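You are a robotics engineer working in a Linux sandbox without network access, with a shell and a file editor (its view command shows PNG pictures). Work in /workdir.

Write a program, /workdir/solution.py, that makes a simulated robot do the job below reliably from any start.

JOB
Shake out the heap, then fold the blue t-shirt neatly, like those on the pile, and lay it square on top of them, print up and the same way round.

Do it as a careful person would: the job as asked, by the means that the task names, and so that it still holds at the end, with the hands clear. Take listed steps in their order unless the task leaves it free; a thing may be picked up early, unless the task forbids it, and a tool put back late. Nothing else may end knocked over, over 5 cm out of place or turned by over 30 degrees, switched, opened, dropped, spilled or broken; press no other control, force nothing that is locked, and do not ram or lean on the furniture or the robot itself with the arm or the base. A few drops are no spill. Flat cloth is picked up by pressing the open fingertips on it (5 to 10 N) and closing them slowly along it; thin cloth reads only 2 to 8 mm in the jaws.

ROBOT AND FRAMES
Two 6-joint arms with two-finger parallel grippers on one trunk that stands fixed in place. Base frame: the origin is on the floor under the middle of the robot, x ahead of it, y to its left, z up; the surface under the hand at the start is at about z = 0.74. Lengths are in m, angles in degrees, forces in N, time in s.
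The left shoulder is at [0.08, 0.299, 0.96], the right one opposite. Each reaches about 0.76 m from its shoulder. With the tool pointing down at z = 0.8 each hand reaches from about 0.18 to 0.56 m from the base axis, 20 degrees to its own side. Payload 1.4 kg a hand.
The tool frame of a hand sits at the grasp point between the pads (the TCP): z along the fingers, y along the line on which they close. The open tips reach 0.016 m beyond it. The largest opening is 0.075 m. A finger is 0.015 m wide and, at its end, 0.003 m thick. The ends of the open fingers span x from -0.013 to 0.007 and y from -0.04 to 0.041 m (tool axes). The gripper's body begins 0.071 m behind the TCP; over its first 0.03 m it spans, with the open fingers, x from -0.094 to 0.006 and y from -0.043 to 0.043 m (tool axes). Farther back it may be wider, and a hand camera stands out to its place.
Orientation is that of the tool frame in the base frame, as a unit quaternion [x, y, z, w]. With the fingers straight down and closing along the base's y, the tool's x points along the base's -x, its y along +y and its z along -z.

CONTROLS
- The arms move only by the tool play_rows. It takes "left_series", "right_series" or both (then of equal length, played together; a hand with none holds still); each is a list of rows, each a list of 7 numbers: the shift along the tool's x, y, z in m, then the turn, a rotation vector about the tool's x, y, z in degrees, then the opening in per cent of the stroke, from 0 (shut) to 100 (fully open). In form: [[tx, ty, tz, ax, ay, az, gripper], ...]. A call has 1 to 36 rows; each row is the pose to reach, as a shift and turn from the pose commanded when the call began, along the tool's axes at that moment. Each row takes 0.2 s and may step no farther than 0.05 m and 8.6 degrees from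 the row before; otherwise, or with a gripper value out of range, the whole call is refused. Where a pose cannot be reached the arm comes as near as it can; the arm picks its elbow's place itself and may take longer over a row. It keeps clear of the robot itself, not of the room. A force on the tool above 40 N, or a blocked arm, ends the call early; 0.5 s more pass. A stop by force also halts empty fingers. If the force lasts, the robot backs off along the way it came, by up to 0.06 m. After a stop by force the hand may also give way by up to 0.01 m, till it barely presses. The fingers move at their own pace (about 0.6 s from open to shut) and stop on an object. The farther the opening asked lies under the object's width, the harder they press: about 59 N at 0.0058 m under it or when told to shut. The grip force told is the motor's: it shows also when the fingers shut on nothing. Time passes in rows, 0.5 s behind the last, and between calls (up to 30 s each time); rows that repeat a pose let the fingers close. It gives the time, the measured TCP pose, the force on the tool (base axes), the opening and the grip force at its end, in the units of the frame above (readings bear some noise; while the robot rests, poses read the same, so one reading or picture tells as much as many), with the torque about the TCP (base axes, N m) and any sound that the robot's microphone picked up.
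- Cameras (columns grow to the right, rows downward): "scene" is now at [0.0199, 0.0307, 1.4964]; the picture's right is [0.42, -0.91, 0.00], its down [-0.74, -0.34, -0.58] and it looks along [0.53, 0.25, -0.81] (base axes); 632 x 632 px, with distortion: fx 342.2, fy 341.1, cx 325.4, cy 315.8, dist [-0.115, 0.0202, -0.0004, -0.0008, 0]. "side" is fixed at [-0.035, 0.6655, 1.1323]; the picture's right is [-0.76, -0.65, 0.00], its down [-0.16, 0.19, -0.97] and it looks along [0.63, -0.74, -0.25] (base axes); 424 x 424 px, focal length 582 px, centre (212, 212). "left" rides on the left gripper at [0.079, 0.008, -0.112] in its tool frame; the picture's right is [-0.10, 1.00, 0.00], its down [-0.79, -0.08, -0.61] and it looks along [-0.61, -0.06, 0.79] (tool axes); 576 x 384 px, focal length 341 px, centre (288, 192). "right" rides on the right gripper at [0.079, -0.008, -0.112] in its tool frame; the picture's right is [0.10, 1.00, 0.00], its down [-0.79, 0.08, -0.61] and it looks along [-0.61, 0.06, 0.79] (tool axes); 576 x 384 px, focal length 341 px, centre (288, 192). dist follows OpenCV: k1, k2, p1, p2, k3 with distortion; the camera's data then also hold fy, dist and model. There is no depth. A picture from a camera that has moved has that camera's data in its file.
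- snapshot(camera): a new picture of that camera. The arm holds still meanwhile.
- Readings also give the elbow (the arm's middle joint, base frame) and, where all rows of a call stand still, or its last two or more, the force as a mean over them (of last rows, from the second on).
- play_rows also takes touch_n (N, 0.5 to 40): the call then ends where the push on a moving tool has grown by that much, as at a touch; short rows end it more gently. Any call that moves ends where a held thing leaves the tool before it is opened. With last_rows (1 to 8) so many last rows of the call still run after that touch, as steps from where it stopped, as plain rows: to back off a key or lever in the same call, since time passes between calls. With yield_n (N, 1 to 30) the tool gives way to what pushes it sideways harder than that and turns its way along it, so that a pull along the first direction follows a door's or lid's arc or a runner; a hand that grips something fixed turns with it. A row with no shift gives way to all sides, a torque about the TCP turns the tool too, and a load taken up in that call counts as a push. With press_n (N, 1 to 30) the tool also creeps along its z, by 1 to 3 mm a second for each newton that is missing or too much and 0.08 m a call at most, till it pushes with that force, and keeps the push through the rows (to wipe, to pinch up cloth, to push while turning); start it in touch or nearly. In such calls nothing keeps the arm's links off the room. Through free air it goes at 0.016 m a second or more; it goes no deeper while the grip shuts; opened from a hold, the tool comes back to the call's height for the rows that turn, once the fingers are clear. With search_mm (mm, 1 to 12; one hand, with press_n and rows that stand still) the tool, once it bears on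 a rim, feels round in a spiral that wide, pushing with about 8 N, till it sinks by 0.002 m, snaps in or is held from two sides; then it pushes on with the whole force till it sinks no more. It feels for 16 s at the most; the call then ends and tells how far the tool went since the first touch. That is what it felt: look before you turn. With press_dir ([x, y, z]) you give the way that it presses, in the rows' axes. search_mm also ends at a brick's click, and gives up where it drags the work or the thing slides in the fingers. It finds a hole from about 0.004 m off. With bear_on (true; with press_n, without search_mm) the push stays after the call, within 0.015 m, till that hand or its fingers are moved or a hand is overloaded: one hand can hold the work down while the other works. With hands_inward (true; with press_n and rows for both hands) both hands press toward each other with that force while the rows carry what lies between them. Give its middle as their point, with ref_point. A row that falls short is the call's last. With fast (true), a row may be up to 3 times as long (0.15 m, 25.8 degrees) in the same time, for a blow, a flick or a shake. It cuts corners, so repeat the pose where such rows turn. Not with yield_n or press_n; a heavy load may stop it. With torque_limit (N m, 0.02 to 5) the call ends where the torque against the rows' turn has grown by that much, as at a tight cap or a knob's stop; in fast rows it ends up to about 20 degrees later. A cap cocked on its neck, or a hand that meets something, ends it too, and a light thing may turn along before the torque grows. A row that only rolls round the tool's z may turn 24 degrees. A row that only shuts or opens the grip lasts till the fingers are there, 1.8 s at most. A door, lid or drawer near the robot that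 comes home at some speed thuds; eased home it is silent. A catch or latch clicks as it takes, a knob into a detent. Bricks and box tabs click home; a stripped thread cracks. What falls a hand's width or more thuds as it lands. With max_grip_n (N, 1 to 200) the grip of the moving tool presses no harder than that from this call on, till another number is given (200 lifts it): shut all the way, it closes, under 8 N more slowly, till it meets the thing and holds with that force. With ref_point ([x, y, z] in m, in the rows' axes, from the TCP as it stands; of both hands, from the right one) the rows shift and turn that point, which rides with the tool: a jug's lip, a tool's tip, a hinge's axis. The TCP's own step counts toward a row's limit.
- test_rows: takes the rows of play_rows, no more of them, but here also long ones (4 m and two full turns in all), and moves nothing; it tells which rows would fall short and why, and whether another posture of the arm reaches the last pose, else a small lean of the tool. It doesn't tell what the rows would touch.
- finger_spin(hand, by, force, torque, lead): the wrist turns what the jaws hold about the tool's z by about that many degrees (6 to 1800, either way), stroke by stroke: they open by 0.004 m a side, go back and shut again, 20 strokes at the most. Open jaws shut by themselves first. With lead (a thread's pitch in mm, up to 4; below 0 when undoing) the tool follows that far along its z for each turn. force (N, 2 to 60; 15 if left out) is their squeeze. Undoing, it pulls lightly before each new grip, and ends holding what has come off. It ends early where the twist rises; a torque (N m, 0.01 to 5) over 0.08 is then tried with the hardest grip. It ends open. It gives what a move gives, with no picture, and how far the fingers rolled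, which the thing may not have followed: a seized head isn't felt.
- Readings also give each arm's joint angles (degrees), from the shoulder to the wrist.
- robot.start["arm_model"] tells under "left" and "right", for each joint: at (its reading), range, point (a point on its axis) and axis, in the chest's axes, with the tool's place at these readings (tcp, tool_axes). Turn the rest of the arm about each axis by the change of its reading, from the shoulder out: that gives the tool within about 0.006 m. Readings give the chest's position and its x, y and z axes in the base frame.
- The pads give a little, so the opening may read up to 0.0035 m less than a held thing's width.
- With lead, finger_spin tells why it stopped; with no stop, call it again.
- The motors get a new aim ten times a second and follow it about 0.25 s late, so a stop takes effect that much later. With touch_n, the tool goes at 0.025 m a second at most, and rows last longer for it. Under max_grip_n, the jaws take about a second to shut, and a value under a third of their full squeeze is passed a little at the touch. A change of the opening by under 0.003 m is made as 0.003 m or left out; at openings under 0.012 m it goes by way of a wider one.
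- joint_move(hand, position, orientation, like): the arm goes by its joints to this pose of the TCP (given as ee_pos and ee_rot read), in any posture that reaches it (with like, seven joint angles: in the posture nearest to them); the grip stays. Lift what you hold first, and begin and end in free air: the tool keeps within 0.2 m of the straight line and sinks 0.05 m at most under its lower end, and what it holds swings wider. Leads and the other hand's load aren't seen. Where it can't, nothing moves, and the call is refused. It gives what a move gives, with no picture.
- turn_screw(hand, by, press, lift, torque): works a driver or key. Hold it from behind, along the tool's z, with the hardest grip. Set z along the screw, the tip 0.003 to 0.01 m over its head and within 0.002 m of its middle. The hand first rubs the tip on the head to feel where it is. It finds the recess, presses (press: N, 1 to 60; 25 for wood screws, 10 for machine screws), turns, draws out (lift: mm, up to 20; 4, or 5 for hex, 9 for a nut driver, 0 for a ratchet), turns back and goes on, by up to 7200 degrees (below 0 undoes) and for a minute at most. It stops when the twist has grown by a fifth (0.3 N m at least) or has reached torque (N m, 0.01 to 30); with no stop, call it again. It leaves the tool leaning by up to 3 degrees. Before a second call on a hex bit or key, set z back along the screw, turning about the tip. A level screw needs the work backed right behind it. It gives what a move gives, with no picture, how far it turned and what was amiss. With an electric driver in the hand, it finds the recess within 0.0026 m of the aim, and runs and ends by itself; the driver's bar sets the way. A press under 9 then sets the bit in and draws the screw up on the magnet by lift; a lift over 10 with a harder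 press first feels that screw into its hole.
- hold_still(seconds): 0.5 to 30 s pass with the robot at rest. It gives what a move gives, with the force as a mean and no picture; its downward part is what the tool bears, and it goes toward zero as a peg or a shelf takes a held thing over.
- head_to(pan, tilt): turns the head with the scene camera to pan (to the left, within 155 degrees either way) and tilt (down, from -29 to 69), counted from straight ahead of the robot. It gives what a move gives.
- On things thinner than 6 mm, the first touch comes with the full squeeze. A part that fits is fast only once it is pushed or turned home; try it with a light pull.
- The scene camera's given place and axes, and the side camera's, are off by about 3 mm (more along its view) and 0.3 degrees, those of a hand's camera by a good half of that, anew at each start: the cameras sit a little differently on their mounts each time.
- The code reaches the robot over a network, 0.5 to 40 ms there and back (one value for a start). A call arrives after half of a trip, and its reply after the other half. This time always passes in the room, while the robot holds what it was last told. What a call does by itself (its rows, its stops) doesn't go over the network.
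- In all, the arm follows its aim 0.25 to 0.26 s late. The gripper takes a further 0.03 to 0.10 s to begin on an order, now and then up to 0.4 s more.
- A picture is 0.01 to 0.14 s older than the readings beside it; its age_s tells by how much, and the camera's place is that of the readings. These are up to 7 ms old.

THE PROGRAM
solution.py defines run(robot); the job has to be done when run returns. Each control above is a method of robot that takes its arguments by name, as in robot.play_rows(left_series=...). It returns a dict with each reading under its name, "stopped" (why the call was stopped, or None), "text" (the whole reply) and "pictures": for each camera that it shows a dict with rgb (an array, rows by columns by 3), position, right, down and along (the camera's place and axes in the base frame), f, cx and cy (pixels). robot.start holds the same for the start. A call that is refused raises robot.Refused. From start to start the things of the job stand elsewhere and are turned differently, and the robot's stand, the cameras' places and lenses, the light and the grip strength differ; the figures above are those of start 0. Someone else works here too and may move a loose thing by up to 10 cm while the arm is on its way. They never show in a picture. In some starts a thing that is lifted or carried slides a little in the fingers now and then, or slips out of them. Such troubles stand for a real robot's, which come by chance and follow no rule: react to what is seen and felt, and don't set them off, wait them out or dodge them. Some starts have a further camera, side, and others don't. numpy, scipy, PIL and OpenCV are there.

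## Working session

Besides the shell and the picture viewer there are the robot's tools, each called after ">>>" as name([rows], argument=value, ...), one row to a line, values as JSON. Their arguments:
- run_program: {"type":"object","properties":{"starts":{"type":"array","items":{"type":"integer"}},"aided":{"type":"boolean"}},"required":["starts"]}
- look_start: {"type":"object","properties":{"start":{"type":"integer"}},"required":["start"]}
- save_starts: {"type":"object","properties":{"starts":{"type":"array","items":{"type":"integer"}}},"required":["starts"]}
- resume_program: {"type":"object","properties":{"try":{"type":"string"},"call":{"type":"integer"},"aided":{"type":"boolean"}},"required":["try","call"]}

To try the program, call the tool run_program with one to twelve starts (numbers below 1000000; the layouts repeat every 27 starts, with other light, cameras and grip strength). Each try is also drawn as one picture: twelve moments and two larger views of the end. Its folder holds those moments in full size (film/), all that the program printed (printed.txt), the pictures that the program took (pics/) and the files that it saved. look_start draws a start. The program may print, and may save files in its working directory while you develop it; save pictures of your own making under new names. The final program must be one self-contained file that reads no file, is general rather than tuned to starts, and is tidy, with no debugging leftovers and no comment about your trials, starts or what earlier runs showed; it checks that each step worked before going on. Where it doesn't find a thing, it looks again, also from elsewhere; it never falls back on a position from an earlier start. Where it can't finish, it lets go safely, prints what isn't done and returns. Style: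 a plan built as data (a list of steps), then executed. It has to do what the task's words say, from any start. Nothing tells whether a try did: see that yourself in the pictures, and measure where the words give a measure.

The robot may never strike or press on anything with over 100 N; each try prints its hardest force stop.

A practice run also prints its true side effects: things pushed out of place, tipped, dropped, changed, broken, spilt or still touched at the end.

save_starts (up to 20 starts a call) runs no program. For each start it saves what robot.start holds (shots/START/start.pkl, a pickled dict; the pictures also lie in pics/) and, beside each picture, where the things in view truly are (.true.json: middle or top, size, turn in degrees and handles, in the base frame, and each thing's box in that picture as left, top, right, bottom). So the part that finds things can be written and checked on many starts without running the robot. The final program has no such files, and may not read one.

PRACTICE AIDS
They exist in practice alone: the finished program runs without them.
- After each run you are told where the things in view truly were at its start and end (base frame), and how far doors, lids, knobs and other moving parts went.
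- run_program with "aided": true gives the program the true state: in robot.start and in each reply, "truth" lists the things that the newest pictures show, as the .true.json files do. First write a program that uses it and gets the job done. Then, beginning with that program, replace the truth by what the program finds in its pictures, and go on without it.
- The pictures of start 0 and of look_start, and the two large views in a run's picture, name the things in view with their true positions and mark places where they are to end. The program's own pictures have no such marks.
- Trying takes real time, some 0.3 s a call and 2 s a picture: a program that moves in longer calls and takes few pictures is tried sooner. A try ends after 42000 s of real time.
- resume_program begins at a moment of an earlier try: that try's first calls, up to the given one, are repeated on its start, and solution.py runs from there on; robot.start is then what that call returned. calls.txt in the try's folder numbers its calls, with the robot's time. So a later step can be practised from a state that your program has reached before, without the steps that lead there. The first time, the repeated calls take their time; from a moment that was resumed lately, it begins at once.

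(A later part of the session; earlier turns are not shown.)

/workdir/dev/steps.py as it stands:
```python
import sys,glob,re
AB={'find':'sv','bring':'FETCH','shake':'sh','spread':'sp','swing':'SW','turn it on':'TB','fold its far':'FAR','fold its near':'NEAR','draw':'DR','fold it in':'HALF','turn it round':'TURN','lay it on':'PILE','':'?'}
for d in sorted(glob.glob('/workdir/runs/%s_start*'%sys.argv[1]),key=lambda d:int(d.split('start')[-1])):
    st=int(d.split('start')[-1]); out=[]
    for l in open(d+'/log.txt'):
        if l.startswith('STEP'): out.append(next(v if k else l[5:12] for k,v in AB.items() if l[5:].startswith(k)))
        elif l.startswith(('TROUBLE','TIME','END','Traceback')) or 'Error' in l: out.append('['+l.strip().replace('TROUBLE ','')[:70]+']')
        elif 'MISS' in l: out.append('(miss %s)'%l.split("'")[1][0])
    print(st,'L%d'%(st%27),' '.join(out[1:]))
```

```bash
cd /workdir; sed -n 1,330p dev/p3_job.py
```

```text
# ---------------------------------------------------------------- the job

PARK = {"left": np.array([0.17, 0.55, 0.965, 60, 5, 0]), "right": np.array([0.17, -0.55, 0.965, -60, 5, 0])}
STRIP_WIDTH, PACKET_HEADING, SHOULDER_REACH = 0.21, -15, 0.615
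# Rows of the swing that lays the shirt out: place along the shirt, height, and share of the hands' turn.
FLING = [(0.34, 0.54, 0), (0.22, 0.53, 0), (0.1, 0.53, 0), (0.1, 0.515, 0), (0.1, 0.43, 0.03), (0.165, 0.33, 0.16), (0.24, 0.26, 0.3),
         (0.3, 0.2, 0.44), (0.35, 0.145, 0.58), (0.39, 0.095, 0.72), (0.42, 0.055, 0.85), (0.44, 0.028, 0.95), (0.452, 0.012, 1)]
# Waypoints for turning the shirt over by a held line: way still to go, height, and bank of the hands.
TURN_OVER = [(0.37, 0.47, 55), (0.27, 0.38, 55), (0.15, 0.26, 55), (0.05, 0.12, 55), (0.0, 0.025, 50)]
TURN_FOLDED = [(0.4, 0.385, 15), (0.3, 0.29, 15), (0.15, 0.165, 15), (0.06, 0.08, 15), (0.0, 0.012, 15)]
SCOOP_BANK, ALL_LAYERS, SIDE = 62, 0.003, {"left": 1, "right": -1}
DRAWS = np.arange(0.04, 0.125, 0.01)


def at_height(pose, z):
    return np.array([*pose[:2], z, *pose[3:]])


def arm_swing(hand, point):
    return Rotation.from_euler("z", heading(point[:2] - SHOULDER[hand][:2]), degrees=True)


def along_crease(points, angle, height, bank):
    """Poses of hands that face each other and hold a ridge that runs along a heading."""
    return {hand: np.array([*points[hand], TABLE + np.broadcast_to(height, 2)[k], angle + 180 * k, 5, bank * (1 - 2 * k)]) for k, hand in enumerate(HANDS)}


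def lying(hand, point, z, angle, bank=SCOOP_BANK):
    """A pose with the fingers pointing along a heading, one above the other."""
    return np.array([*point, z, angle + 90 * SIDE[hand], 0, -bank * SIDE[hand]])


def within_reach(hand, point, reach=0.757):
    away = point - SHOULDER[hand][:2]
    return point - max(0, np.linalg.norm(away) - reach) * unit(heading(away))


def roomiest(table, side, angles, on_table, in_reach, nearest=0.24):
    """The placing that best keeps some points on the free table top and others within a hand's reach."""
    x, y, angle = (a.ravel() for a in np.meshgrid(np.arange(0.22, 0.6, 0.008), np.arange(-0.24, 0.56, 0.008), angles))
    cos, sin = np.cos(np.radians(angle)), np.sin(np.radians(angle))

    def placed(point):
        return np.stack([x + point[0] * cos - side * point[1] * sin, y + point[0] * sin + side * point[1] * cos], axis=-1)

    margins = [table.free.depth(placed(point)) for point in on_table]
    for hand, point, reach in in_reach:
        margins += [reach - np.linalg.norm(placed(point) - SHOULDER[hand][:2], axis=1), placed(point)[:, 0] - nearest]
    best = int(np.argmin(np.exp(-np.array(margins).clip(-0.3) / 0.012).sum(axis=0)))
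    log("  station", x[best], y[best], angle[best], np.array(margins)[:, best])  # DEV
    return Placing((x[best], y[best]), angle[best], side)


class Job:
    def __init__(self, robot):
        self.robot, self.arms = robot, Arms(robot)
        self.table = self.spreading = self.flat = self.face_down = self.strip = None
        self.view = self.shirt = self.hem_toward = self.sun_due = None
        self.shaken, self.layings, self.draws = False, 0, 0
        self.let_go_at, self.errors_seen = [], {hand: [np.zeros(6)] for hand in HANDS}

    # ------------------------------------------------------------ looking

    def picture(self, tag="", camera="scene"):
        reply = self.robot.snapshot(camera=camera)
        log_look(reply, tag)  # DEV
        return reply["pictures"][camera]

    def park(self):
        arms = self.arms
        hands = [hand for hand in HANDS if distance(arms.pose[hand][:3], PARK[hand][:3]) > 0.02]
        if hands:
            arms.play({hand: [(arms.shifted(hand, up=max(0, 0.88 - arms.pose[hand][2])), None), (PARK[hand], 50)]
                       for hand in hands}, speed=0.55)
        for hand in sorted(arms.unsure):
            arms.anchor(hand)

    def lay_out(self, table):
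        """Chooses where to spread the shirt and where to fold it."""
        self.table, self.arms.pile = table, table.pile
        self.spreading = roomiest(
            table, -1, np.arange(70, 135, 3.0),
            [(0, -0.02), (0.54, -0.02), (-0.02, 0.2), (0.57, 0.2), (0.06, 0.39), (0.47, 0.39), (0.6, 0.14)],
            [("right", (0, 0), PINCH_REACH), ("left", (0.54, 0), PINCH_REACH), ("left", (0.14, 0.33), PINCH_REACH),
             ("left", (0.42, 0.33), PINCH_REACH), ("right", (0.1, 0.27), PINCH_REACH), ("right", (0, 0.4), 0.78)])
        self.flat = roomiest(
            table, 1, np.arange(-110, -55, 2.0),
            [(0.04, -0.152), (0.14, -0.18), (LENGTH + 0.015, -HALF_WIDTH), (LENGTH + 0.015, 0), (LENGTH, HALF_WIDTH), CUFF_TOP, CUFF_LOW],
            [("left", (0.44, 0.14), 0.685), ("right", (0.04, -0.12), 0.72), ("right", (0.46, -0.12), 0.5), ("right", (0.48, 0.19), 0.73)])
        self.strip = roomiest(
            table, 1, np.arange(-100, -40, 2.0),
            [(0, -0.11), (LENGTH - 0.01, 0.17), (LENGTH - 0.01, 0.08), (LENGTH - 0.01, 0), (LENGTH - 0.01, -0.1), (0.13, -0.16)],
            [("right", (0.035, -0.08), 0.66), ("right", (0.45, 0.16), 0.69), ("left", (0.36, 0.075), 0.61), ("left", (0.14, -0.195), 0.6)])
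        cuffs = [self.strip.at((0.13, out - 0.272)) for out in DRAWS]
        cramped = sum(cuff[0] < 0.23 or table.top_depth(cuff) < 0.015 for cuff in cuffs[:-1])
        self.face_down = self.strip.moved(0, DRAWS[cramped])
        log("  pile", table.pile)  # DEV

    def look(self):
        """Takes the hands out of the way and looks for the shirt, and whether the pile is where it was."""
        self.park()
        self.view, self.shirt = self.picture(), None
        pile = self.table.find_pile(self.view) if self.sun_due is None else None
        if pile and distance(pile[0], self.table.pile[0]) > 0.015:
            self.lay_out(Table(self.view))
        shirt = self.table.shirt(self.view, TABLE)
        self.shirt = shirt and self.table.shirt(self.view, TABLE + min(0.0007 / shirt.area, 0.012))

    # ------------------------------------------------------------ holding cloth

    def spot(self, hand, target):
        """The place nearest to a target where a hand can pinch the shirt."""
        shirt = self.shirt
        inside = np.clip(shirt.depth(target) - CELL, 0.006, 0.016) if shirt.depth(target) > 0.008 else 0.016
        points = shirt.points[(shirt.field[shirt.mask] > inside) & (self.table.top_depth(shirt.points) > 0.016)]
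        out_of_reach = (np.linalg.norm(points - SHOULDER[hand][:2], axis=1) > PINCH_REACH + 0.01) | (points[:, 0] < 0.21)
        return points[np.argmin(np.linalg.norm(points - target, axis=1) + out_of_reach)]

    def grips(self, points, leans=None, errors=None, level=TABLE):
        """Poses in which the hands can pinch at these points, or None."""
        wishes = {}
        for hand, point in points.items():
            away = point - SHOULDER[hand][:2]
            far = max(0.0, np.linalg.norm(away) - 0.42)
            wishes[hand] = facing(hand, point - (0.004 + 0.2 * far**2) * unit(heading(away)), level - 0.012 - 0.06 * far)
            if leans:
                wishes[hand][3:5] = leans[hand]
            if errors:
                wishes[hand][:3] -= errors[hand] * [1, 1, 0.6]
        poses, gap = self.arms.resolved(wishes)
        log("  grips", points, poses, round(gap, 3))  # DEV
        in_reach = all(distance(poses[hand][:2], wishes[hand][:2]) < 0.02 for hand in poses)
        return poses if in_reach and gap > 0.015 and min(map(self.table.top_depth, points.values())) > 0.012 else None

    def sight(self, poses, z=0.79):
        """Holds the hands over these poses; returns how far their cameras show them to be from their readings."""
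        if poses is None:
            raise Trouble("the cloth is out of reach")
        self.arms.play({hand: [(at_height(poses[hand], z + up), 50) for up in (0.06, 0.02, 0)] + [(None, None)] for hand in poses}, speed=0.5)
        return {hand: self.sighted_error(hand, self.shirt.marks) for hand in poses}

    def expected_error(self, hand, point):
        """Shift and turn by which a hand's reading is likely to be off over a point, from the errors seen so far."""
        return arm_swing(hand, point).apply(np.median(self.errors_seen[hand], axis=0).reshape(2, 3)).ravel()

    def sighted_error(self, hand, marks):
        tip = self.arms.position(hand)
        error = reading_error(self.picture("sight", hand), tip, marks, self.expected_error(hand, tip))
        self.errors_seen[hand].append(arm_swing(hand, tip).inv().apply(error.reshape(2, 3)).ravel())
        return error[:3]

    def pinch(self, points, leans=None, errors=None, level=TABLE):
        """Presses the open fingertips on the cloth and closes them along it; a hand that misses tries farther in."""
        arms, middle = self.arms, self.shirt.points.mean(axis=0)
        for attempt in range(3):
            poses = self.grips(points, leans, errors, level)
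            if poses is None:
                raise Trouble("the cloth is out of reach")
            if any(arms.pose[hand][2] > level + 0.06 for hand in poses):
                arms.play({hand: [(at_height(pose, level + up), 50) for up in (0.11, 0.07)] for hand, pose in poses.items()}, speed=0.5)
            arms.play({hand: [(at_height(pose, level + up), 50 + 15 * attempt) for up in (0.05, 0.03, 0.01, -0.003, pose[2] - level - 0.003 * attempt)]
                       + [(None, None), (None, 0)] for hand, pose in poses.items()})
            points = {hand: point + 0.014 * unit(heading(middle - point)) for hand, point in points.items() if not arms.holds(hand)}
            if not points:
                return
            log("  MISS", list(points))  # DEV
            for hand in points: self.picture("missed", hand)  # DEV
        raise Trouble("the fingers catch no cloth")

    def pinch_exactly(self, points, leans):
        errors = self.sight(self.grips(points, leans))
        self.pinch(points, leans, errors)
        for hand in points: self.picture("pinched", hand)  # DEV
        return errors

    def scoop(self, edges, angles, bite):
        """Slides each hand's lower finger along a heading under a point of an edge, and grips all layers there."""
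        def play(rows):
            arms.play({hand: [(lying(hand, edges[hand] + way * unit(angles[hand]) - errors[hand][:2], level[hand] + height, angles[hand]), opening)
                              for way, height, opening in rows] for hand in edges})

        arms, errors = self.arms, {hand: self.expected_error(hand, edges[hand])[:3] for hand in edges}
        arms.play({hand: [(lying(hand, edges[hand], 0.86, angles[hand]), 60)] for hand in edges}, speed=0.5)
        level = {hand: TABLE - errors[hand][2] for hand in edges}
        play([(-0.018, height, 60) for height in (0.06, 0.04, 0.022, 0.012, 0.01)])
        self.touch_down(list(edges))
        level = {hand: arms.position(hand)[2] - 0.02 for hand in edges}
        for hand in edges: self.picture("pinched", hand)  # DEV
        play([(share * (bite - 0.006), 0.016, 60) for share in (0, 0.33, 0.67, 1, 1)])
        for hand in edges: self.picture("pinched", hand)  # DEV
        play([(bite, height, opening) for height, opening in ((0.004, 55), (-0.003, 35), (-0.008, 15), (-0.008, 0), (-0.008, 0))])
        for hand in edges: self.picture("pinched", hand)  # DEV
        if min(map(arms.width, edges)) < ALL_LAYERS:
            self.slip_out(angles)
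            raise Trouble("the fingers do not catch all layers")
        return errors

    def touch_down(self, hands):
        """Lowers each hand step by step till it sinks no more."""
        arms = self.arms
        for _ in range(4):
            heights = {hand: arms.position(hand)[2] for hand in hands}
            arms.play({hand: [(arms.shifted(hand, up=-0.007), None)] for hand in hands})
            hands = [hand for hand in hands if arms.position(hand)[2] < heights[hand] - 0.003]
            if not hands:
                return

    def slip_out(self, angles):
        """Opens the fingers that scooped an edge and draws them out against their headings."""
        arms = self.arms
        arms.play({hand: [(arms.pose[hand] + [*(-out * unit(angle)), up, 0, 0, 0], opening)
                          for out, up, opening in ((0, 0.014, None), (0, 0.02, 45), (0.02, 0.022, None), (0.065, 0.024, None), (0.08, 0.06, None))]
                   for hand, angle in angles.items()})

    def check_hold(self, hands):
        for hand in hands:
            if not self.arms.holds(hand):
                raise Trouble(f"the {hand} hand has lost the cloth")

    def release(self, hands, press=0.0):
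        """Opens the fingers, smoothing the pinched cloth out if they press on it, and draws them off it."""
        arms = self.arms
        self.let_go_at = [arms.position(hand)[:2] for hand in hands]
        arms.play({hand: [(arms.shifted(hand, up=-press), None), (None, 50), (arms.shifted(hand, back=0.025), None),
                          (arms.shifted(hand, up=0.025, back=0.045), None)] for hand in hands})

    def brush_off(self, angle):
        """Opens the fingers at the end of a fold and goes on along a heading, so that the edge falls that way."""
        arms = self.arms
        arms.play({hand: [(None, 40)] + [(arms.pose[hand] + [*(way * unit(angle)), up, 0, 0, 0], None) for way, up in ((0.015, 0.012), (0.04, 0.02), (0.05, 0.06))]
                   for hand in HANDS})

    def shake(self, hands):
        arms = self.arms
        arms.play({hand: [(arms.shifted(hand, up=-0.09), None), (arms.pose[hand], None)] * 2 + [(None, None)] for hand in hands}, speed=0.65)
        self.check_hold(hands)

    def carry(self, stages, speed):
        self.arms.play({hand: [(stage[hand], None) for stage in stages] for hand in stages[0]}, speed=speed)

    def catch_up(self):
        """Moves the hands on by what they trail their commands along the table."""
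        arms = self.arms
        lag = {hand: (arms.pose[hand][:2] - arms.position(hand)[:2]).clip(-0.02, 0.02) for hand in HANDS}
        self.carry([{hand: arms.pose[hand] + [*lag[hand], 0, 0, 0, 0] for hand in HANDS}], speed=0.1)

    def lay_line(self):
        """Lifts the shirt with the left hand, shakes it and lays it down at full length, the held point to the right."""
        def over(along, z, tilt):
            return {"left": facing("left", self.spreading.at((along, 0.14)), z, tilt)}

        lift = max(0.0, 0.87 - self.arms.pose["left"][2])
        self.carry([{"left": self.arms.shifted("left", up=lift)}, over(0.46, 1.36, 80)], speed=0.5)
        self.shake(["left"])
        self.carry([over(0.58, 1.33, 80), over(0.01, 0.765, 10)], speed=0.33)
        self.release(["left"])
        self.hem_toward, self.layings = None, 0

    def lay_across(self, ends):
        """Lifts the shirt by two ends, pulls it taut, shakes it and draws it over the table toward the robot."""
        def across(out=0.22, z=1.2, tilt=70):
            start = max(0.0, (0.5 - span) / 2)
            return {hand: facing(hand, self.spreading.at((along, out)), z, tilt) for hand, along in zip(HANDS, (start + span, start))}

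        arms = self.arms
        self.pinch(ends)
        span = min(0.5, distance(*map(arms.position, HANDS)) - 0.01)
        self.carry([{hand: arms.shifted(hand, up=0.1) for hand in HANDS}, across()], speed=0.4)
        for _ in range(4):
            self.check_hold(HANDS)
            slack = slack_between(self.picture("held"), *map(arms.position, HANDS))
            log("  span %.3f slack %.3f" % (span, slack))  # DEV
            if slack < 0.002 or span >= 0.56:
                break
            span = min(0.56, span + float(np.clip(slack, 0.01, 0.12)))
            self.carry([across()], speed=0.225)
            if slack < 0.02:
                break
        self.shake(HANDS)
        hang = TABLE + (0.35 if span > 0.45 else 0.43)
        self.carry([across(0.44, hang + 0.06, 80), across(0.43, hang - 0.02, 75), across(0.0, TABLE + 0.145, 35), across(0.0, 0.752, 8)], speed=0.3)
        self.release(HANDS)
        self.hem_toward = self.spreading.angle - 90

    def lay_by_hem(self, corners):
        """Lifts the shirt by its hem, shakes it, swings it out and draws it flat over the folding place."""
        def place(down, height, tilt=8, towards=self.flat.angle, yaws=None):
            return {hand: facing(hand, to_base(self.flat.at((down, 0)), towards, (0, side * span / 2)), TABLE + height, tilt,
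                                 yaws and yaws[hand]) for hand, side in zip(HANDS, (1, -1))}

        def swung(down, height, share):
            return {hand: np.append(pose[:3], (first[hand] + share * (last[hand] - first[hand]))[3:])
                    for hand, pose in place(down, height).items()}

        arms = self.arms
        self.layings += 1
        self.pinch(corners)
        across = arms.position("left") - arms.position("right")
        span, towards = np.linalg.norm(across), wrap(heading(across) - 90)
        untwisted = {hand: arms.pose[hand][3] + self.flat.angle - towards for hand in HANDS}
        first, last = arms.resolved(place(*FLING[2][:2], 80))[0], arms.resolved(place(*FLING[-1][:2], yaws=untwisted))[0]
        turning = np.linspace(towards, self.flat.angle, 2 + int(abs(towards - self.flat.angle) / 30))[:-1]
        self.carry([{hand: arms.shifted(hand, up=0.1) for hand in HANDS}] + [place(0.3, 0.54, 70, angle) for angle in turning]
                   + [swung(*FLING[0])], speed=0.4)
        self.shake(HANDS)
        self.carry([swung(*row) for row in FLING[1:]], speed=0.7)
        self.check_hold(HANDS)
        self.release(HANDS, press=0.018)
        self.hem_toward = self.flat.angle

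    def turn_over(self, shoulder, hem, line, path):
        """Lifts the flat shirt along a line from its near shoulder to its hem and lays it down with that line on the far side."""
        def place(frame, out, height, bank):
            return along_crease({"left": frame.at((0.03, out)), "right": frame.at((0.03 + span, out))}, frame.angle, height, bank)

        arms, angle = self.arms, heading(hem - shoulder)
        self.pinch_exactly({"left": self.spot("left", shoulder), "right": self.spot("right", hem)}, {"left": (angle, 5), "right": (angle + 180, 5)})
        shoulder, hem = (arms.position(hand)[:2] for hand in HANDS)
        span, angle = distance(shoulder, hem) + 0.02, heading(hem - shoulder)
        stages = [place(line, -way, height, bank) for way, height, bank in path]
        self.carry([place(Placing(shoulder - 0.034 * unit(angle), angle), 0.01, 0.1, 10), stages[0]], speed=0.3)
        self.check_hold(HANDS)
        self.picture("draping")  # DEV
        self.carry(stages[1:], speed=0.2)
        self.check_hold(HANDS)
        self.release(HANDS, press=0.008)
        self.hem_toward = self.flat.angle
```

```bash
cd /workdir; sed -n 330,700p dev/p3_job.py; cat dev/d_log.py dev/d_resume.py dev/d_tail.py
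```

```text
    # ------------------------------------------------------------ choosing where to hold

    def reachable(self, tips):
        points = {hand: self.spot(hand, tip) for hand, tip in tips.items()}
        return points if all(distance(tips[hand], points[hand]) < 0.025 for hand in tips) and self.grips(points) else None

    def hem_grips(self, tolerance):
        """Points in the corners of the hem, or None."""
        shirt = self.shirt
        if self.hem_toward is None or shirt.area < 0.08:
            return None
        misfit, body = BODY.fit(shirt, self.hem_toward)
        log("  body misfit %.4f area %.3f" % (misfit, shirt.area), body.at((LENGTH, 0)), body.angle)  # DEV
        tips = {hand: shirt.tip_near(body.at((LENGTH, SIDE[hand] * HALF_WIDTH))) for hand in HANDS}
        return self.reachable(tips) if misfit < tolerance else None

    def cuff_grips(self):
        """Points at the ends of the two sleeves, when one shows at the far end and the other was just let go; or None."""
        cuff = self.hem_toward == self.spreading.angle - 90 and self.shirt.far_cuff(self.hem_toward)
        if not cuff:
            return None
        ends = (self.let_go_at[0], cuff[0]) if cuff[1] > 0 else (cuff[0], self.let_go_at[1])
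        points = self.reachable({hand: self.shirt.tip_near(end + 0.2 * (end - np.mean(ends, axis=0))) for hand, end in zip(HANDS, ends)})
        return points if points and distance(*points.values()) > 0.3 else None

    def loose_end(self):
        """Where to take the shirt next: the end that hung lowest, if that is in reach."""
        turns = (-90, 0, 90) if self.hem_toward == self.spreading.angle - 90 else (0, -90, 90) if self.hem_toward is None else (60, -60)
        points = next(filter(None, (self.reachable({"left": self.shirt.tip_toward(self.spreading.angle + turn)}) for turn in turns)), None)
        return points["left"] if points else self.spot("left", self.spreading.at((0.35, 0.15)))

    def shoulders(self, strip):
        """Points in the upper corners of the strip."""
        return {hand: self.shirt.inside_top(strip, strip.own(point)[1], 0.016) for hand, point in self.shirt.inside_edges(strip, 0.04, 0.022).items()}

    def follow(self, template, guess):
        """Where a part of the shirt's outline has got to, seen past the arms that hold it."""
        shirt = self.table.shirt(self.picture("drawn"), TABLE + 0.007, behind_arms=True)
        if shirt is None:
            raise Trouble("the shirt is not in sight")
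        return template.follow(shirt, guess)[1]

    # ------------------------------------------------------------ checks: each returns what the next step needs, or nothing

    def sees_things(self):
        return self.table and (self.shirt or self.sun_due is not None)

    def lies_beside_pile(self):
        return self.shirt and self.sun_due is None and self.grips({"left": self.spot("left", SHOULDER["left"][:2])})

    def is_shaken(self):
        return self.shaken and self.lies_beside_pile()

    def shows_hem(self):
        if self.layings >= 5:
            return None
        return self.hem_grips(0.008 if self.layings else 0.0047 if self.cuff_grips() else 0.0065)

    def lies_flat(self):
        if self.shirt.sun is None and 0 < self.layings < 6 and self.shirt.area > 0.12:
            return NEAR_PART.fit(self.shirt, self.flat.angle)[1]
        return self.lies_on_back()

    def lies_on_back(self):
        shirt = self.shirt
        if not self.layings or shirt.sun_area < 0.005 or shirt.area < 0.11:
            return None
        misfit, body = NEAR_PART.fit(shirt, self.flat.angle)
        collar = shirt.collar(body)
        log("  flat misfit %.4f area %.3f sun %.4f" % (misfit, shirt.area, shirt.sun_area), body.origin, body.angle, body.own(shirt.sun))  # DEV
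        if collar is None or misfit > 0.007 or distance(body.own(shirt.sun), SUN) > 0.03 or distance(collar, shirt.sun) < 0.135:
            return None
        shoulder = Placing(shirt.sun, heading(shirt.sun - collar)).at((0.028 - SUN[0], -0.005 - CREASE))
        log("  shoulder depth %.3f" % shirt.depth(shoulder))  # DEV
        return (shoulder, body.at((LENGTH, -0.02 - CREASE))) if shirt.depth(shoulder) > -0.012 else None

    def has_one_side_in(self):
        shirt = self.shirt
        if shirt.sun is not None or not 0.12 < shirt.area < 0.155:
            return None
        misfit, body = ONE_SIDE.fit(shirt, self.face_down.angle)
        collar = shirt.collar(body)
        log("  one side misfit %.4f area %.3f" % (misfit, shirt.area), body.origin, body.angle, collar is not None and body.own(collar))  # DEV
        return body if misfit < 0.0056 and collar is not None and abs(body.own(collar)[1] + 0.004) < 0.02 else None

    def is_strip(self):
        shirt = self.shirt
        middle, angle, size = shirt.box(self.strip.angle)
        strip = Placing(middle, angle).moved(-size[0] / 2, 0)
        collar = shirt.collar(strip)
        log("  strip", strip.origin, angle, size, "fill %.2f" % (shirt.area / size.prod()), collar is not None and strip.own(collar))  # DEV
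        neat = np.all(np.abs(size - (LENGTH, STRIP_WIDTH)) < (0.025, 0.02)) and shirt.area > 0.88 * size.prod()
        return (strip, size[0]) if neat and shirt.sun is None and (collar is None or abs(strip.own(collar)[1]) < 0.028) else None

    def strip_is_near(self):
        found = self.is_strip()
        return found if found and distance(self.shoulders(found[0])["right"], SHOULDER["right"][:2]) < SHOULDER_REACH + 0.025 + 0.02 * self.draws else None

    def is_packet(self):
        shirt = self.shirt
        if shirt.sun_area < 0.0045:
            return None
        middle, angle, size = shirt.box(heading(shirt.points.mean(axis=0) - shirt.sun))
        packet = Placing(middle, angle)
        sticking_out = (np.abs(packet.own(shirt.outline)) - size / 2).max()
        log("  packet", middle, angle, size, "fill %.2f out %.3f" % (shirt.area / size.prod(), sticking_out), packet.own(shirt.sun))  # DEV
        neat = np.all(np.abs(size - FOLDED) < 0.024) and shirt.area > 0.86 * size.prod() and sticking_out < 0.018
        return (packet, size) if neat and abs(packet.own(shirt.sun)[1]) < 0.022 else None

    def packet_points_away(self):
        found = self.is_packet()
        return found if found and abs(found[0].angle - PACKET_HEADING) < 20 else None

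    def lies_on_pile(self):
        stack = self.sun_due is not None and not self.shirt and self.table.stack(self.view, PILE_TOP + 0.015)
        if not stack or stack.sun is None:
            return False
        pile = Placing(*self.table.pile)
        own = pile.own(stack.outline)
        log("  stack", own.min(axis=0) + FOLDED / 2, own.max(axis=0) - FOLDED / 2, "sun %.4f" % stack.sun_area, pile.own(stack.sun) - pile.own(self.sun_due))  # DEV
        return True

    # ------------------------------------------------------------ steps

    def survey(self, _):
        """Turns the head till it sees table, pile and shirt."""
        self.park()
        for pan, tilt in ((3, 55), (15, 50), (-15, 52), (0, 45), (0, 65)):
            self.robot.head_to(pan=pan, tilt=tilt)
            view = self.picture("survey")
            try:
                self.lay_out(Table(view))
            except Trouble:
                continue
            if self.table.shirt(view, TABLE):
                return
        raise Trouble("the pile and the shirt are not both in sight")

    def fetch(self, _):
        """Lifts the shirt with the right hand, off the pile if it lies there, and puts it down in front of the robot."""
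        if self.shirt:
            self.pinch({"right": self.spot("right", self.shirt.points.mean(axis=0))})
        else:
            self.shirt, pile = self.table.stack(self.view, PILE_TOP + 0.015), Placing(*self.table.pile)
            middle = pile.at(pile.own(self.shirt.points.mean(axis=0)).clip(-0.04, 0.04))
            self.pinch({"right": within_reach("right", middle, 0.62)}, level=PILE_TOP + 0.002)
        self.carry([{"right": self.arms.shifted("right", up=0.2)}]
                   + [{"right": facing("right", self.spreading.at((along, 0.12)), z, tilt)} for along, z, tilt in ((0.1, 1.3, 80), (0.3, 1.25, 80), (0.3, 0.79, 10))], speed=0.3)
        self.check_hold(["right"])
        self.release(["right"])
        self.sun_due, self.shaken, self.arms.pile_top = None, False, PILE_TOP

    def shake_out(self, _):
        """Lifts the heap by its near edge, shakes it and lays it down in a line."""
        shirt = self.shirt
        self.pinch({"left": self.spot("left", shirt.tip_toward(heading(SHOULDER["left"][:2] / 2 - shirt.points.mean(axis=0))))})
        self.lay_line()
        self.shaken = True

    def spread(self, _):
        """Lays the shirt out by its cuffs, or else by two ends that lie far apart."""
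        ends = self.cuff_grips()
        if not ends:
            self.pinch({"left": self.loose_end()})
            self.lay_line()
            LOG["tag"] = "line"  # DEV
            self.look()
            if not self.shirt:
                raise Trouble("the shirt is not in sight")
            ends = {hand: self.spot(hand, self.shirt.tip_toward(self.spreading.angle + turn)) for hand, turn in zip(HANDS, (0, 180))}
        if distance(*ends.values()) > 0.3:
            self.lay_across(ends)

    def turn_on_back(self, body):
        self.layings += 1
        self.turn_over(*body.at([(0.04, -0.14), (LENGTH, -0.15)]), self.flat.moved(0, 0.21), TURN_OVER)

    def fold_far_side(self, crease):
        """Lifts the shirt along a crease, so that the side beyond it falls behind, and lays it on its face."""
        self.turn_over(*crease, self.face_down.moved(0, CREASE), TURN_FOLDED)

    def fold_near_side(self, body):
        """Takes the near cuff and hem corner, draws the shirt closer by them and turns that side over onto the back."""
        def stage(frame, own, height, bank):
            return along_crease({hand: frame.at(own[k]) - errors[hand][:2] for k, hand in enumerate(HANDS)}, frame.angle, height, bank)

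        arms, shirt = self.arms, self.shirt
        points = {"left": self.spot("left", shirt.tip_toward(body.angle - 100)),
                  "right": self.spot("right", shirt.tip_near(body.at((LENGTH + 0.01, -HALF_WIDTH - 0.01))))}
        own = np.array([body.own(points[hand]) for hand in HANDS])
        log("  own", own.ravel())  # DEV
        own[1, 0] = max(own[1, 0], LENGTH - 0.018)
        errors = self.pinch_exactly(points, {"left": (body.angle, 5), "right": (body.angle + 180, 5)})
        goal = self.strip.moved(self.strip.own(body.origin)[0] / 2, max(0, 0.225 - self.strip.at(own[0])[0]))
        self.carry([{hand: at_height(arms.pose[hand], TABLE + 0.014) for hand in HANDS}, stage(goal, own, 0.018, -10),
                    stage(goal, own, (0.1, 0.018), -10), stage(goal, own + [[0, 0.02], [0, 0]], (0.09, 0.018), -10)], speed=0.15)
        far_edge = [body.own(shirt.inside_edges(body, along, 0.002)["left"])[1] for along in (0.1, 0.41)]
        body = self.follow(shirt.template(body, (-1, -0.04)), goal.moved(0, -0.015))
        first = np.array([body.own((arms.position(hand) + errors[hand])[:2]) for hand in HANDS])
        flat = np.array([[first[0, 0], own[0, 1]], first[1]])
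        last = flat * [1, -1] + np.outer(np.subtract(far_edge, STRIP_WIDTH), [0, 2]) + [[0.012, -0.006], [0.0, -0.012]]
        log("  drawn", body.origin, body.angle, first.ravel(), last.ravel())  # DEV
        self.carry([stage(body, (first + last) / 2 + cos * (first - last) / 2, 0.016 + np.array([1 if cos > 0 else sin, sin]) * (0.006 + 0.3 * (last - flat)[:, 1]), 12 * cos - 22)
                    for cos, sin in map(unit, range(30, 181, 30))], speed=0.15)
        self.catch_up()
        self.check_hold(HANDS)
        self.picture("draped")  # DEV
        self.brush_off(body.angle + 90)
        self.hem_toward, self.layings, self.draws = None, 0, 0

    def draw_closer(self, found):
        """Swings the strip's upper end toward the robot, so that the right hand reaches its near shoulder."""
        def swung(point, turn):
            return to_base(pivot, turn, point - pivot)

        strip, length = found
        self.draws += 1
        pivot, point, shoulder = strip.at((length - 0.08, 0)), self.shirt.inside_edges(strip, 0.075, 0.01)["right"], self.shoulders(strip)["right"]
        turn = next((turn for turn in range(3, 20) if swung(point, turn)[0] < 0.26
                     or distance(swung(shoulder, turn), SHOULDER["right"][:2]) < SHOULDER_REACH), 20)
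        self.pinch_exactly({"left": point}, {"left": (strip.angle + 90, 5)})
        first = self.arms.pose["left"]
        last = first + [*(swung(point, turn + 2) - point), 0, turn, 0, 0]
        self.carry([{"left": at_height(pose, TABLE + 0.012)} for pose in (first, last, last)], speed=0.1)
        self.release(["left"], press=0.015)

    def fold_in_half(self, found):
        """Takes the shoulders, draws the strip taut by them and lays them on the corners of the hem."""
        arms, shirt, (strip, length) = self.arms, self.shirt, found
        angle, shoulders, draw = strip.angle, self.shoulders(strip), 0.05 * unit(strip.angle + 180)
        log("  shoulders", shoulders)  # DEV
        leans = {"left": (angle + 65, 25), "right": (angle + 100, 15)}
        last_errors = self.sight(self.grips(shirt.inside_edges(strip, length - 0.115, 0.03), leans))
        errors = self.pinch_exactly(shoulders, {"left": (angle + 65, 3), "right": (angle + 122, 20)})
        first = {hand: arms.pose[hand] + [*draw, 0, 0, 0, 0] for hand in HANDS}
        self.carry([{hand: at_height(poses[hand], TABLE + 0.022 - errors[hand][2]) for hand in HANDS} for poses in (arms.pose, first)], speed=0.15)
        drawn = self.follow(shirt.template(strip, (0.185, -1)), strip.moved(-0.05, 0))
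        hem = drawn.moved(length - 0.002, strip.own(sum(shirt.inside_edges(strip, length - 0.05, 0).values()) / 2)[1])
        held = {hand: (arms.position(hand) + errors[hand])[:2] for hand in HANDS}
        log("  hem", hem.origin, hem.angle, [hem.own(held[hand]) for hand in HANDS], [strip.own(shoulders[hand]) for hand in HANDS])  # DEV
        landing = {hand: hem.at((0.004 * SIDE[hand] - 0.024 - strip.own(shoulders[hand])[0], (hem.own(held[hand]) + strip.own(shoulders[hand]))[1] / 2 - 0.003))
                   for hand in HANDS}
        last = {hand: np.array([*landing[hand] - last_errors[hand][:2], 0, *leans[hand], bank]) for hand, bank in zip(HANDS, (0, 30))}
        self.carry([{hand: at_height(first[hand] + share * (last[hand] - first[hand]), TABLE + height - last_errors[hand][2]) for hand in HANDS}
                    for share, height in ((0.1, 0.1), (0.3, 0.16), (0.5, 0.17), (0.7, 0.135), (0.9, 0.07), (1, 0.022))], speed=0.2)
        self.catch_up()
        self.check_hold(HANDS)
        self.picture("draped")  # DEV
        self.brush_off(hem.angle)

    def turn_packet(self, found):
        """Draws the folded shirt round by a corner of its fold till the collar points away."""
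        arms, (packet, size) = self.arms, found
        self.scoop({"left": packet.at((-size[0] / 2, size[1] / 2 - 0.04))}, {"left": packet.angle + 15}, 0.028)
        start, pivot, turn = arms.pose["left"][:2], packet.at((-0.02, -0.115)), PACKET_HEADING - packet.angle
        self.carry([{"left": lying("left", to_base(pivot, share * turn, start - pivot), TABLE + 0.02, packet.angle + 15 + share * turn, SCOOP_BANK - 42 * share)}
                    for share in np.linspace(0, 1, 5)], speed=0.15)
        self.picture("draped")  # DEV
        self.slip_out({"left": PACKET_HEADING})

    def lay_on_pile(self, found):
        """Lifts the folded shirt by its sides, next to the collar, and draws it onto the pile."""
        def inward(frame):
            return {hand: frame.angle - 50 * SIDE[hand] for hand in HANDS}

        def stage(frame, z, laid):
            """Poses that have the fold at a frame's origin and at height z, with a share of the shirt laid down."""
            poses = {}
            for hand, (length, out) in held.items():
                point = frame.at((length * laid - 0.02 * (1 - laid), out))
                error = self.expected_error(hand, point)
                poses[hand] = lying(hand, within_reach(hand, point - error[:2]), z + 0.018 + (length - 0.01) * (1 - laid**1.4) - error[2], inward(frame)[hand])
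            return poses

        arms, (packet, size) = self.arms, found
        start, goal = packet.moved(-size[0] / 2, 0), Placing(*self.table.pile).moved(-size[0] / 2, 0)
        corners = {hand: goal.at((size[0] - 0.045, 0.07 * SIDE[hand])) for hand in HANDS}
        too_far = {hand: min(0.025, distance(corners[hand], within_reach(hand, corners[hand]))) for hand in HANDS}
        errors = self.scoop({hand: self.shirt.inside_edges(start, size[0] - 0.079 - too_far[hand], 0)[hand] for hand in HANDS}, inward(start), 0.054)
        held = {hand: start.own((arms.position(hand) + errors[hand])[:2]) for hand in HANDS}
        log("  held", held)  # DEV
        self.carry([{hand: arms.shifted(hand, up=0.04) for hand in HANDS}] + [stage(start, TABLE, laid) for laid in (0.7, 0.4)]
                   + [stage(start.moved(0.09, 0), PILE_TOP + 0.03, 0)], speed=0.2)
        self.picture("hanging")  # DEV
        self.side_look("hanging")  # DEV
        start, arms.pile_top, self.sun_due = start.moved(0.09, 0), PILE_TOP + 0.025, to_base(*self.table.pile, packet.own(self.shirt.sun))
        self.carry([stage(start.toward(goal, share), PILE_TOP + 0.03, 0) for share in (0.33, 0.67, 0.9, 1, 1)], speed=0.2)
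        self.check_hold(HANDS)
        self.picture("hanging")  # DEV
        self.carry([stage(goal, PILE_TOP, laid) for laid in np.linspace(0, 1, 7)], speed=0.18)
        self.catch_up()
        self.picture("placed held")  # DEV
        for hand in HANDS: self.picture("placed held", hand)  # DEV
        self.slip_out(inward(goal))
        self.park()  # DEV
        self.side_look("final")  # DEV

    def side_look(self, tag):  # DEV
        try: log_look(self.robot.snapshot(camera="side"), tag)  # DEV
        except self.robot.Refused: pass  # DEV

    def let_go(self):
        """Lowers whatever is held onto the table, opens the hands and takes them clear."""
        arms = self.arms
        for _ in range(4):
            try:
                empty = [hand for hand in HANDS if arms.opening[hand] < 10 and not arms.holds(hand)]
                if empty:
                    arms.play({hand: [(None, 50)] for hand in empty})
                holding = [hand for hand in HANDS if arms.holds(hand)]
                if self.spreading and any(arms.pose[hand][2] > 0.82 for hand in holding):
                    self.carry([{hand: facing(hand, self.spreading.at((0.4 if hand == "left" else 0.12, 0.1)), 0.78) for hand in holding}], speed=0.3)
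                if holding:
                    self.release(holding)
                    self.hem_toward = None
                return self.park()
            except (Trouble, self.robot.Refused):
                continue


# Each step: its name, its action, the check that shows it done, and how often it may be tried.
PLAN = [
    ("find the pile and the shirt", Job.survey, Job.sees_things, 3),
    ("bring the shirt in front of the robot", Job.fetch, Job.lies_beside_pile, 6),
    ("shake out the heap", Job.shake_out, Job.is_shaken, 8),
    ("spread the shirt", Job.spread, Job.shows_hem, 40),
    ("swing it out flat", Job.lay_by_hem, Job.lies_flat, 20),
    ("turn it on its back", Job.turn_on_back, Job.lies_on_back, 14),
    ("fold its far side in", Job.fold_far_side, Job.has_one_side_in, 12),
    ("fold its near side in", Job.fold_near_side, Job.is_strip, 10),
    ("draw it closer", Job.draw_closer, Job.strip_is_near, 12),
    ("fold it in half", Job.fold_in_half, Job.is_packet, 10),
    ("turn it round", Job.turn_packet, Job.packet_points_away, 10),
    ("lay it on the pile", Job.lay_on_pile, Job.lies_on_pile, 8),
]
ON_TABLE = range(1, len(PLAN) - 1)


def next_step(job, tried):
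    """The step that follows the last one whose result is in view, and what that one's check has found."""
    def check(step):
        return (step not in ON_TABLE or job.shirt and job.sun_due is None) and PLAN[step][2](job)

    step, found = next(((step + 1, found) for step in range(tried, -1, -1) if (found := check(step))), (0, None))
    if step == tried + 1 and step in ON_TABLE and (ahead := check(step)):
        return step + 1, ahead
    return step, found


def run(robot):
    robot = Counting(robot)  # DEV
    job, step, found, tries = Job(robot), 0, None, [0] * len(PLAN)
    while step < len(PLAN):
        name, action, _, most_tries = PLAN[step]
        if tries[step] == most_tries:
            print(f"Not done: {', '.join(name for name, *_ in PLAN[step:])}.")
            return
        tries[step] += 1
        log("STEP", name, "t", job.arms.reading["time"])  # DEV
        try:
            action(job, found)
        except (Trouble, robot.Refused) as trouble:
            print(f"Could not {name}: {trouble}.")
            log("TROUBLE", trouble)  # DEV
        job.let_go()
        LOG["tag"] = TAGS[step]  # DEV
        if job.table:
            job.look()
        if step == 0 and robot.start["time"] > 0: step = resume(job)  # DEV
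        step, found = next_step(job, step)
import time, pickle, json, traceback
np.set_printoptions(precision=3, suppress=True, linewidth=200, legacy="1.25")
LOG = {"t0": time.time(), "n": 0, "moves": [], "looks": [], "time": 0, "limit": 200, "step": ""}
def log(*a):
    if a[0] == "STEP": LOG["step"] = a[1]; LOG["fresh"] = 1
    with open("log.txt", "a") as f: print(*a, file=f)
class TimeUp(Exception): pass
class Counting:
    def __init__(s, r): s._r = r; s.start = r.start; s.Refused = r.Refused
    def __getattr__(s, name):
        def f(**kw):
            early = LOG["step"].startswith(("shake", "spread"))
            if LOG["time"] > LOG["limit"] + (0 if early else 60 if LOG["step"].startswith(("swing", "turn it on")) else 250) and LOG.pop("fresh", 0): raise TimeUp()
            LOG["fresh"] = 0
            o = getattr(s._r, name)(**kw); LOG["n"] += 1; LOG["last"] = o; LOG["time"] = o.get("time", LOG["time"])
            if name == "joint_move": log("  #%d joint_move" % LOG["n"], o["time"])
            return o
        return f
def log_move(arms, paths, chunk):
    r = arms.reading
    s = f"  #{LOG['n']} t={r['time']} real={time.time()-LOG['t0']:.0f} rows={len(chunk)}" + (f" STOP={r['stopped']}" if r['stopped'] else "")
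    gap = min(arm_gaps(row.get('left', arms.pose['left'])[None, :6], row.get('right', arms.pose['right'])[None, :6])[0, 0] for row in chunk)
    if gap < 0.06: s += f" gap={gap:.3f}"
    for h in paths:
        s += f"\n      {h[0]} {arms.pose[h][:3]} y{arms.pose[h][3]:.0f} t{arms.pose[h][4]:.0f} b{arms.pose[h][5]:.0f} err={((arms.position(h)-arms.pose[h][:3])*1000).round().astype(int)} F={np.round(r[h+'_wrist_force']).astype(int)} w={arms.width(h)*1000:.1f}"
    extra = [l for l in r['text'].split('\n') if not l.startswith(('left_', 'right_', 'time', 'chest', 'head', 'left joints allow', 'right joints allow'))]
    if extra: s += f"\n      TEXT {extra}"
    log(s)
    LOG["moves"].append(dict(n=LOG['n'], rows=chunk, r={k: v for k, v in r.items() if k not in ('pictures', 'arm_model')}))
    pickle.dump(LOG["moves"], open("moves.pkl", "wb"))
TAGS = ["heap", "heap", "laid", "laid", "flat", "flat", "one side", "strip", "strip", "packet", "packet", "final"]
def log_look(reply, tag=""):
    tag = tag or LOG["tag"]
    t = [t for t in reply.get("truth", []) if t["name"] == "blue t-shirt"]
    log(f"  #{LOG['n']} LOOK {tag}", *([{k: v for k, v in t[0].items() if k not in ("name", "corners")}] if t else []))
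    LOG["looks"].append(dict(n=LOG['n'], tag=tag, truth=reply.get("truth"), r={k: v for k, v in reply.items() if k not in ('pictures', 'text', 'arm_model', 'truth')}))
    pickle.dump(LOG["looks"], open("looks.pkl", "wb"))




def resume(job):
    LOG["limit"] = job.arms.reading["time"]
    job.hem_toward, job.shaken, job.layings = job.flat.angle, True, 1
    return len(PLAN) - 2


_run = run
def run(robot):
    try: _run(robot)
    except TimeUp: log("TIME UP")
    except Exception: log(traceback.format_exc()); print("CRASH")
    log("END", LOG["time"])
```

```bash
cd /workdir; python3 dev/steps.py 028; S=300 C=6 python3 dev/all.py 028 "packet,hanging,hanging:side,placed held,final,final:side" 137 139 142
```

```text
135 L0 sh sp sp sp SW SW FAR NEAR DR HALF TURN PILE [END 247.6]
136 L1 sh sp sp SW TB sp SW FAR TB (miss l) sp [TIME UP] [END 220.6]
137 L2 sh sp sp sp sp SW FAR NEAR DR HALF TURN PILE [END 272.6]
138 L3 sh sp (miss l) (miss l) (miss l) [the fingers catch no cloth] sp (miss l) (miss l) (miss l) [the fingers catch no cloth] sp [the left hand has lost the cloth] sp (miss l) (miss l) sp sp [TIME UP] [END 227.1]
139 L4 sh sp SW SW [stopped in row 4 (left hand): the held thing left the tool; the comman] sp sp sp sp SW FAR NEAR DR HALF TURN PILE [END 354.6]
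141 L6 sh sp sp sp SW TB SW sp SW FAR NEAR HALF sp [TIME UP] [END 287.4]
142 L7 sh sp SW FAR NEAR DR HALF TURN PILE [END 186.2]
143 L8 sh sp sp SW FAR NEAR [an arm keeps falling short of its path] DR HALF TURN PILE [END 232.8]
144 L9 sh sp sp SW (miss r) (miss r) (miss r) [the fingers catch no cloth] sp sp SW (miss r) (miss r) TB SW sp [TIME UP] [END 223.1]
148 L13 sh sp sp SW FAR NEAR (miss r) (miss r) sp (miss l) sp (miss l) sp [TIME UP] [END 226.5]
151 L16 sh sp sp SW TB sp SW FAR NEAR DR HALF TURN PILE [END 292.3]
158 L23 sh sp sp SW FAR NEAR DR HALF sp (miss l) sp [TIME UP] [END 218.8]
```

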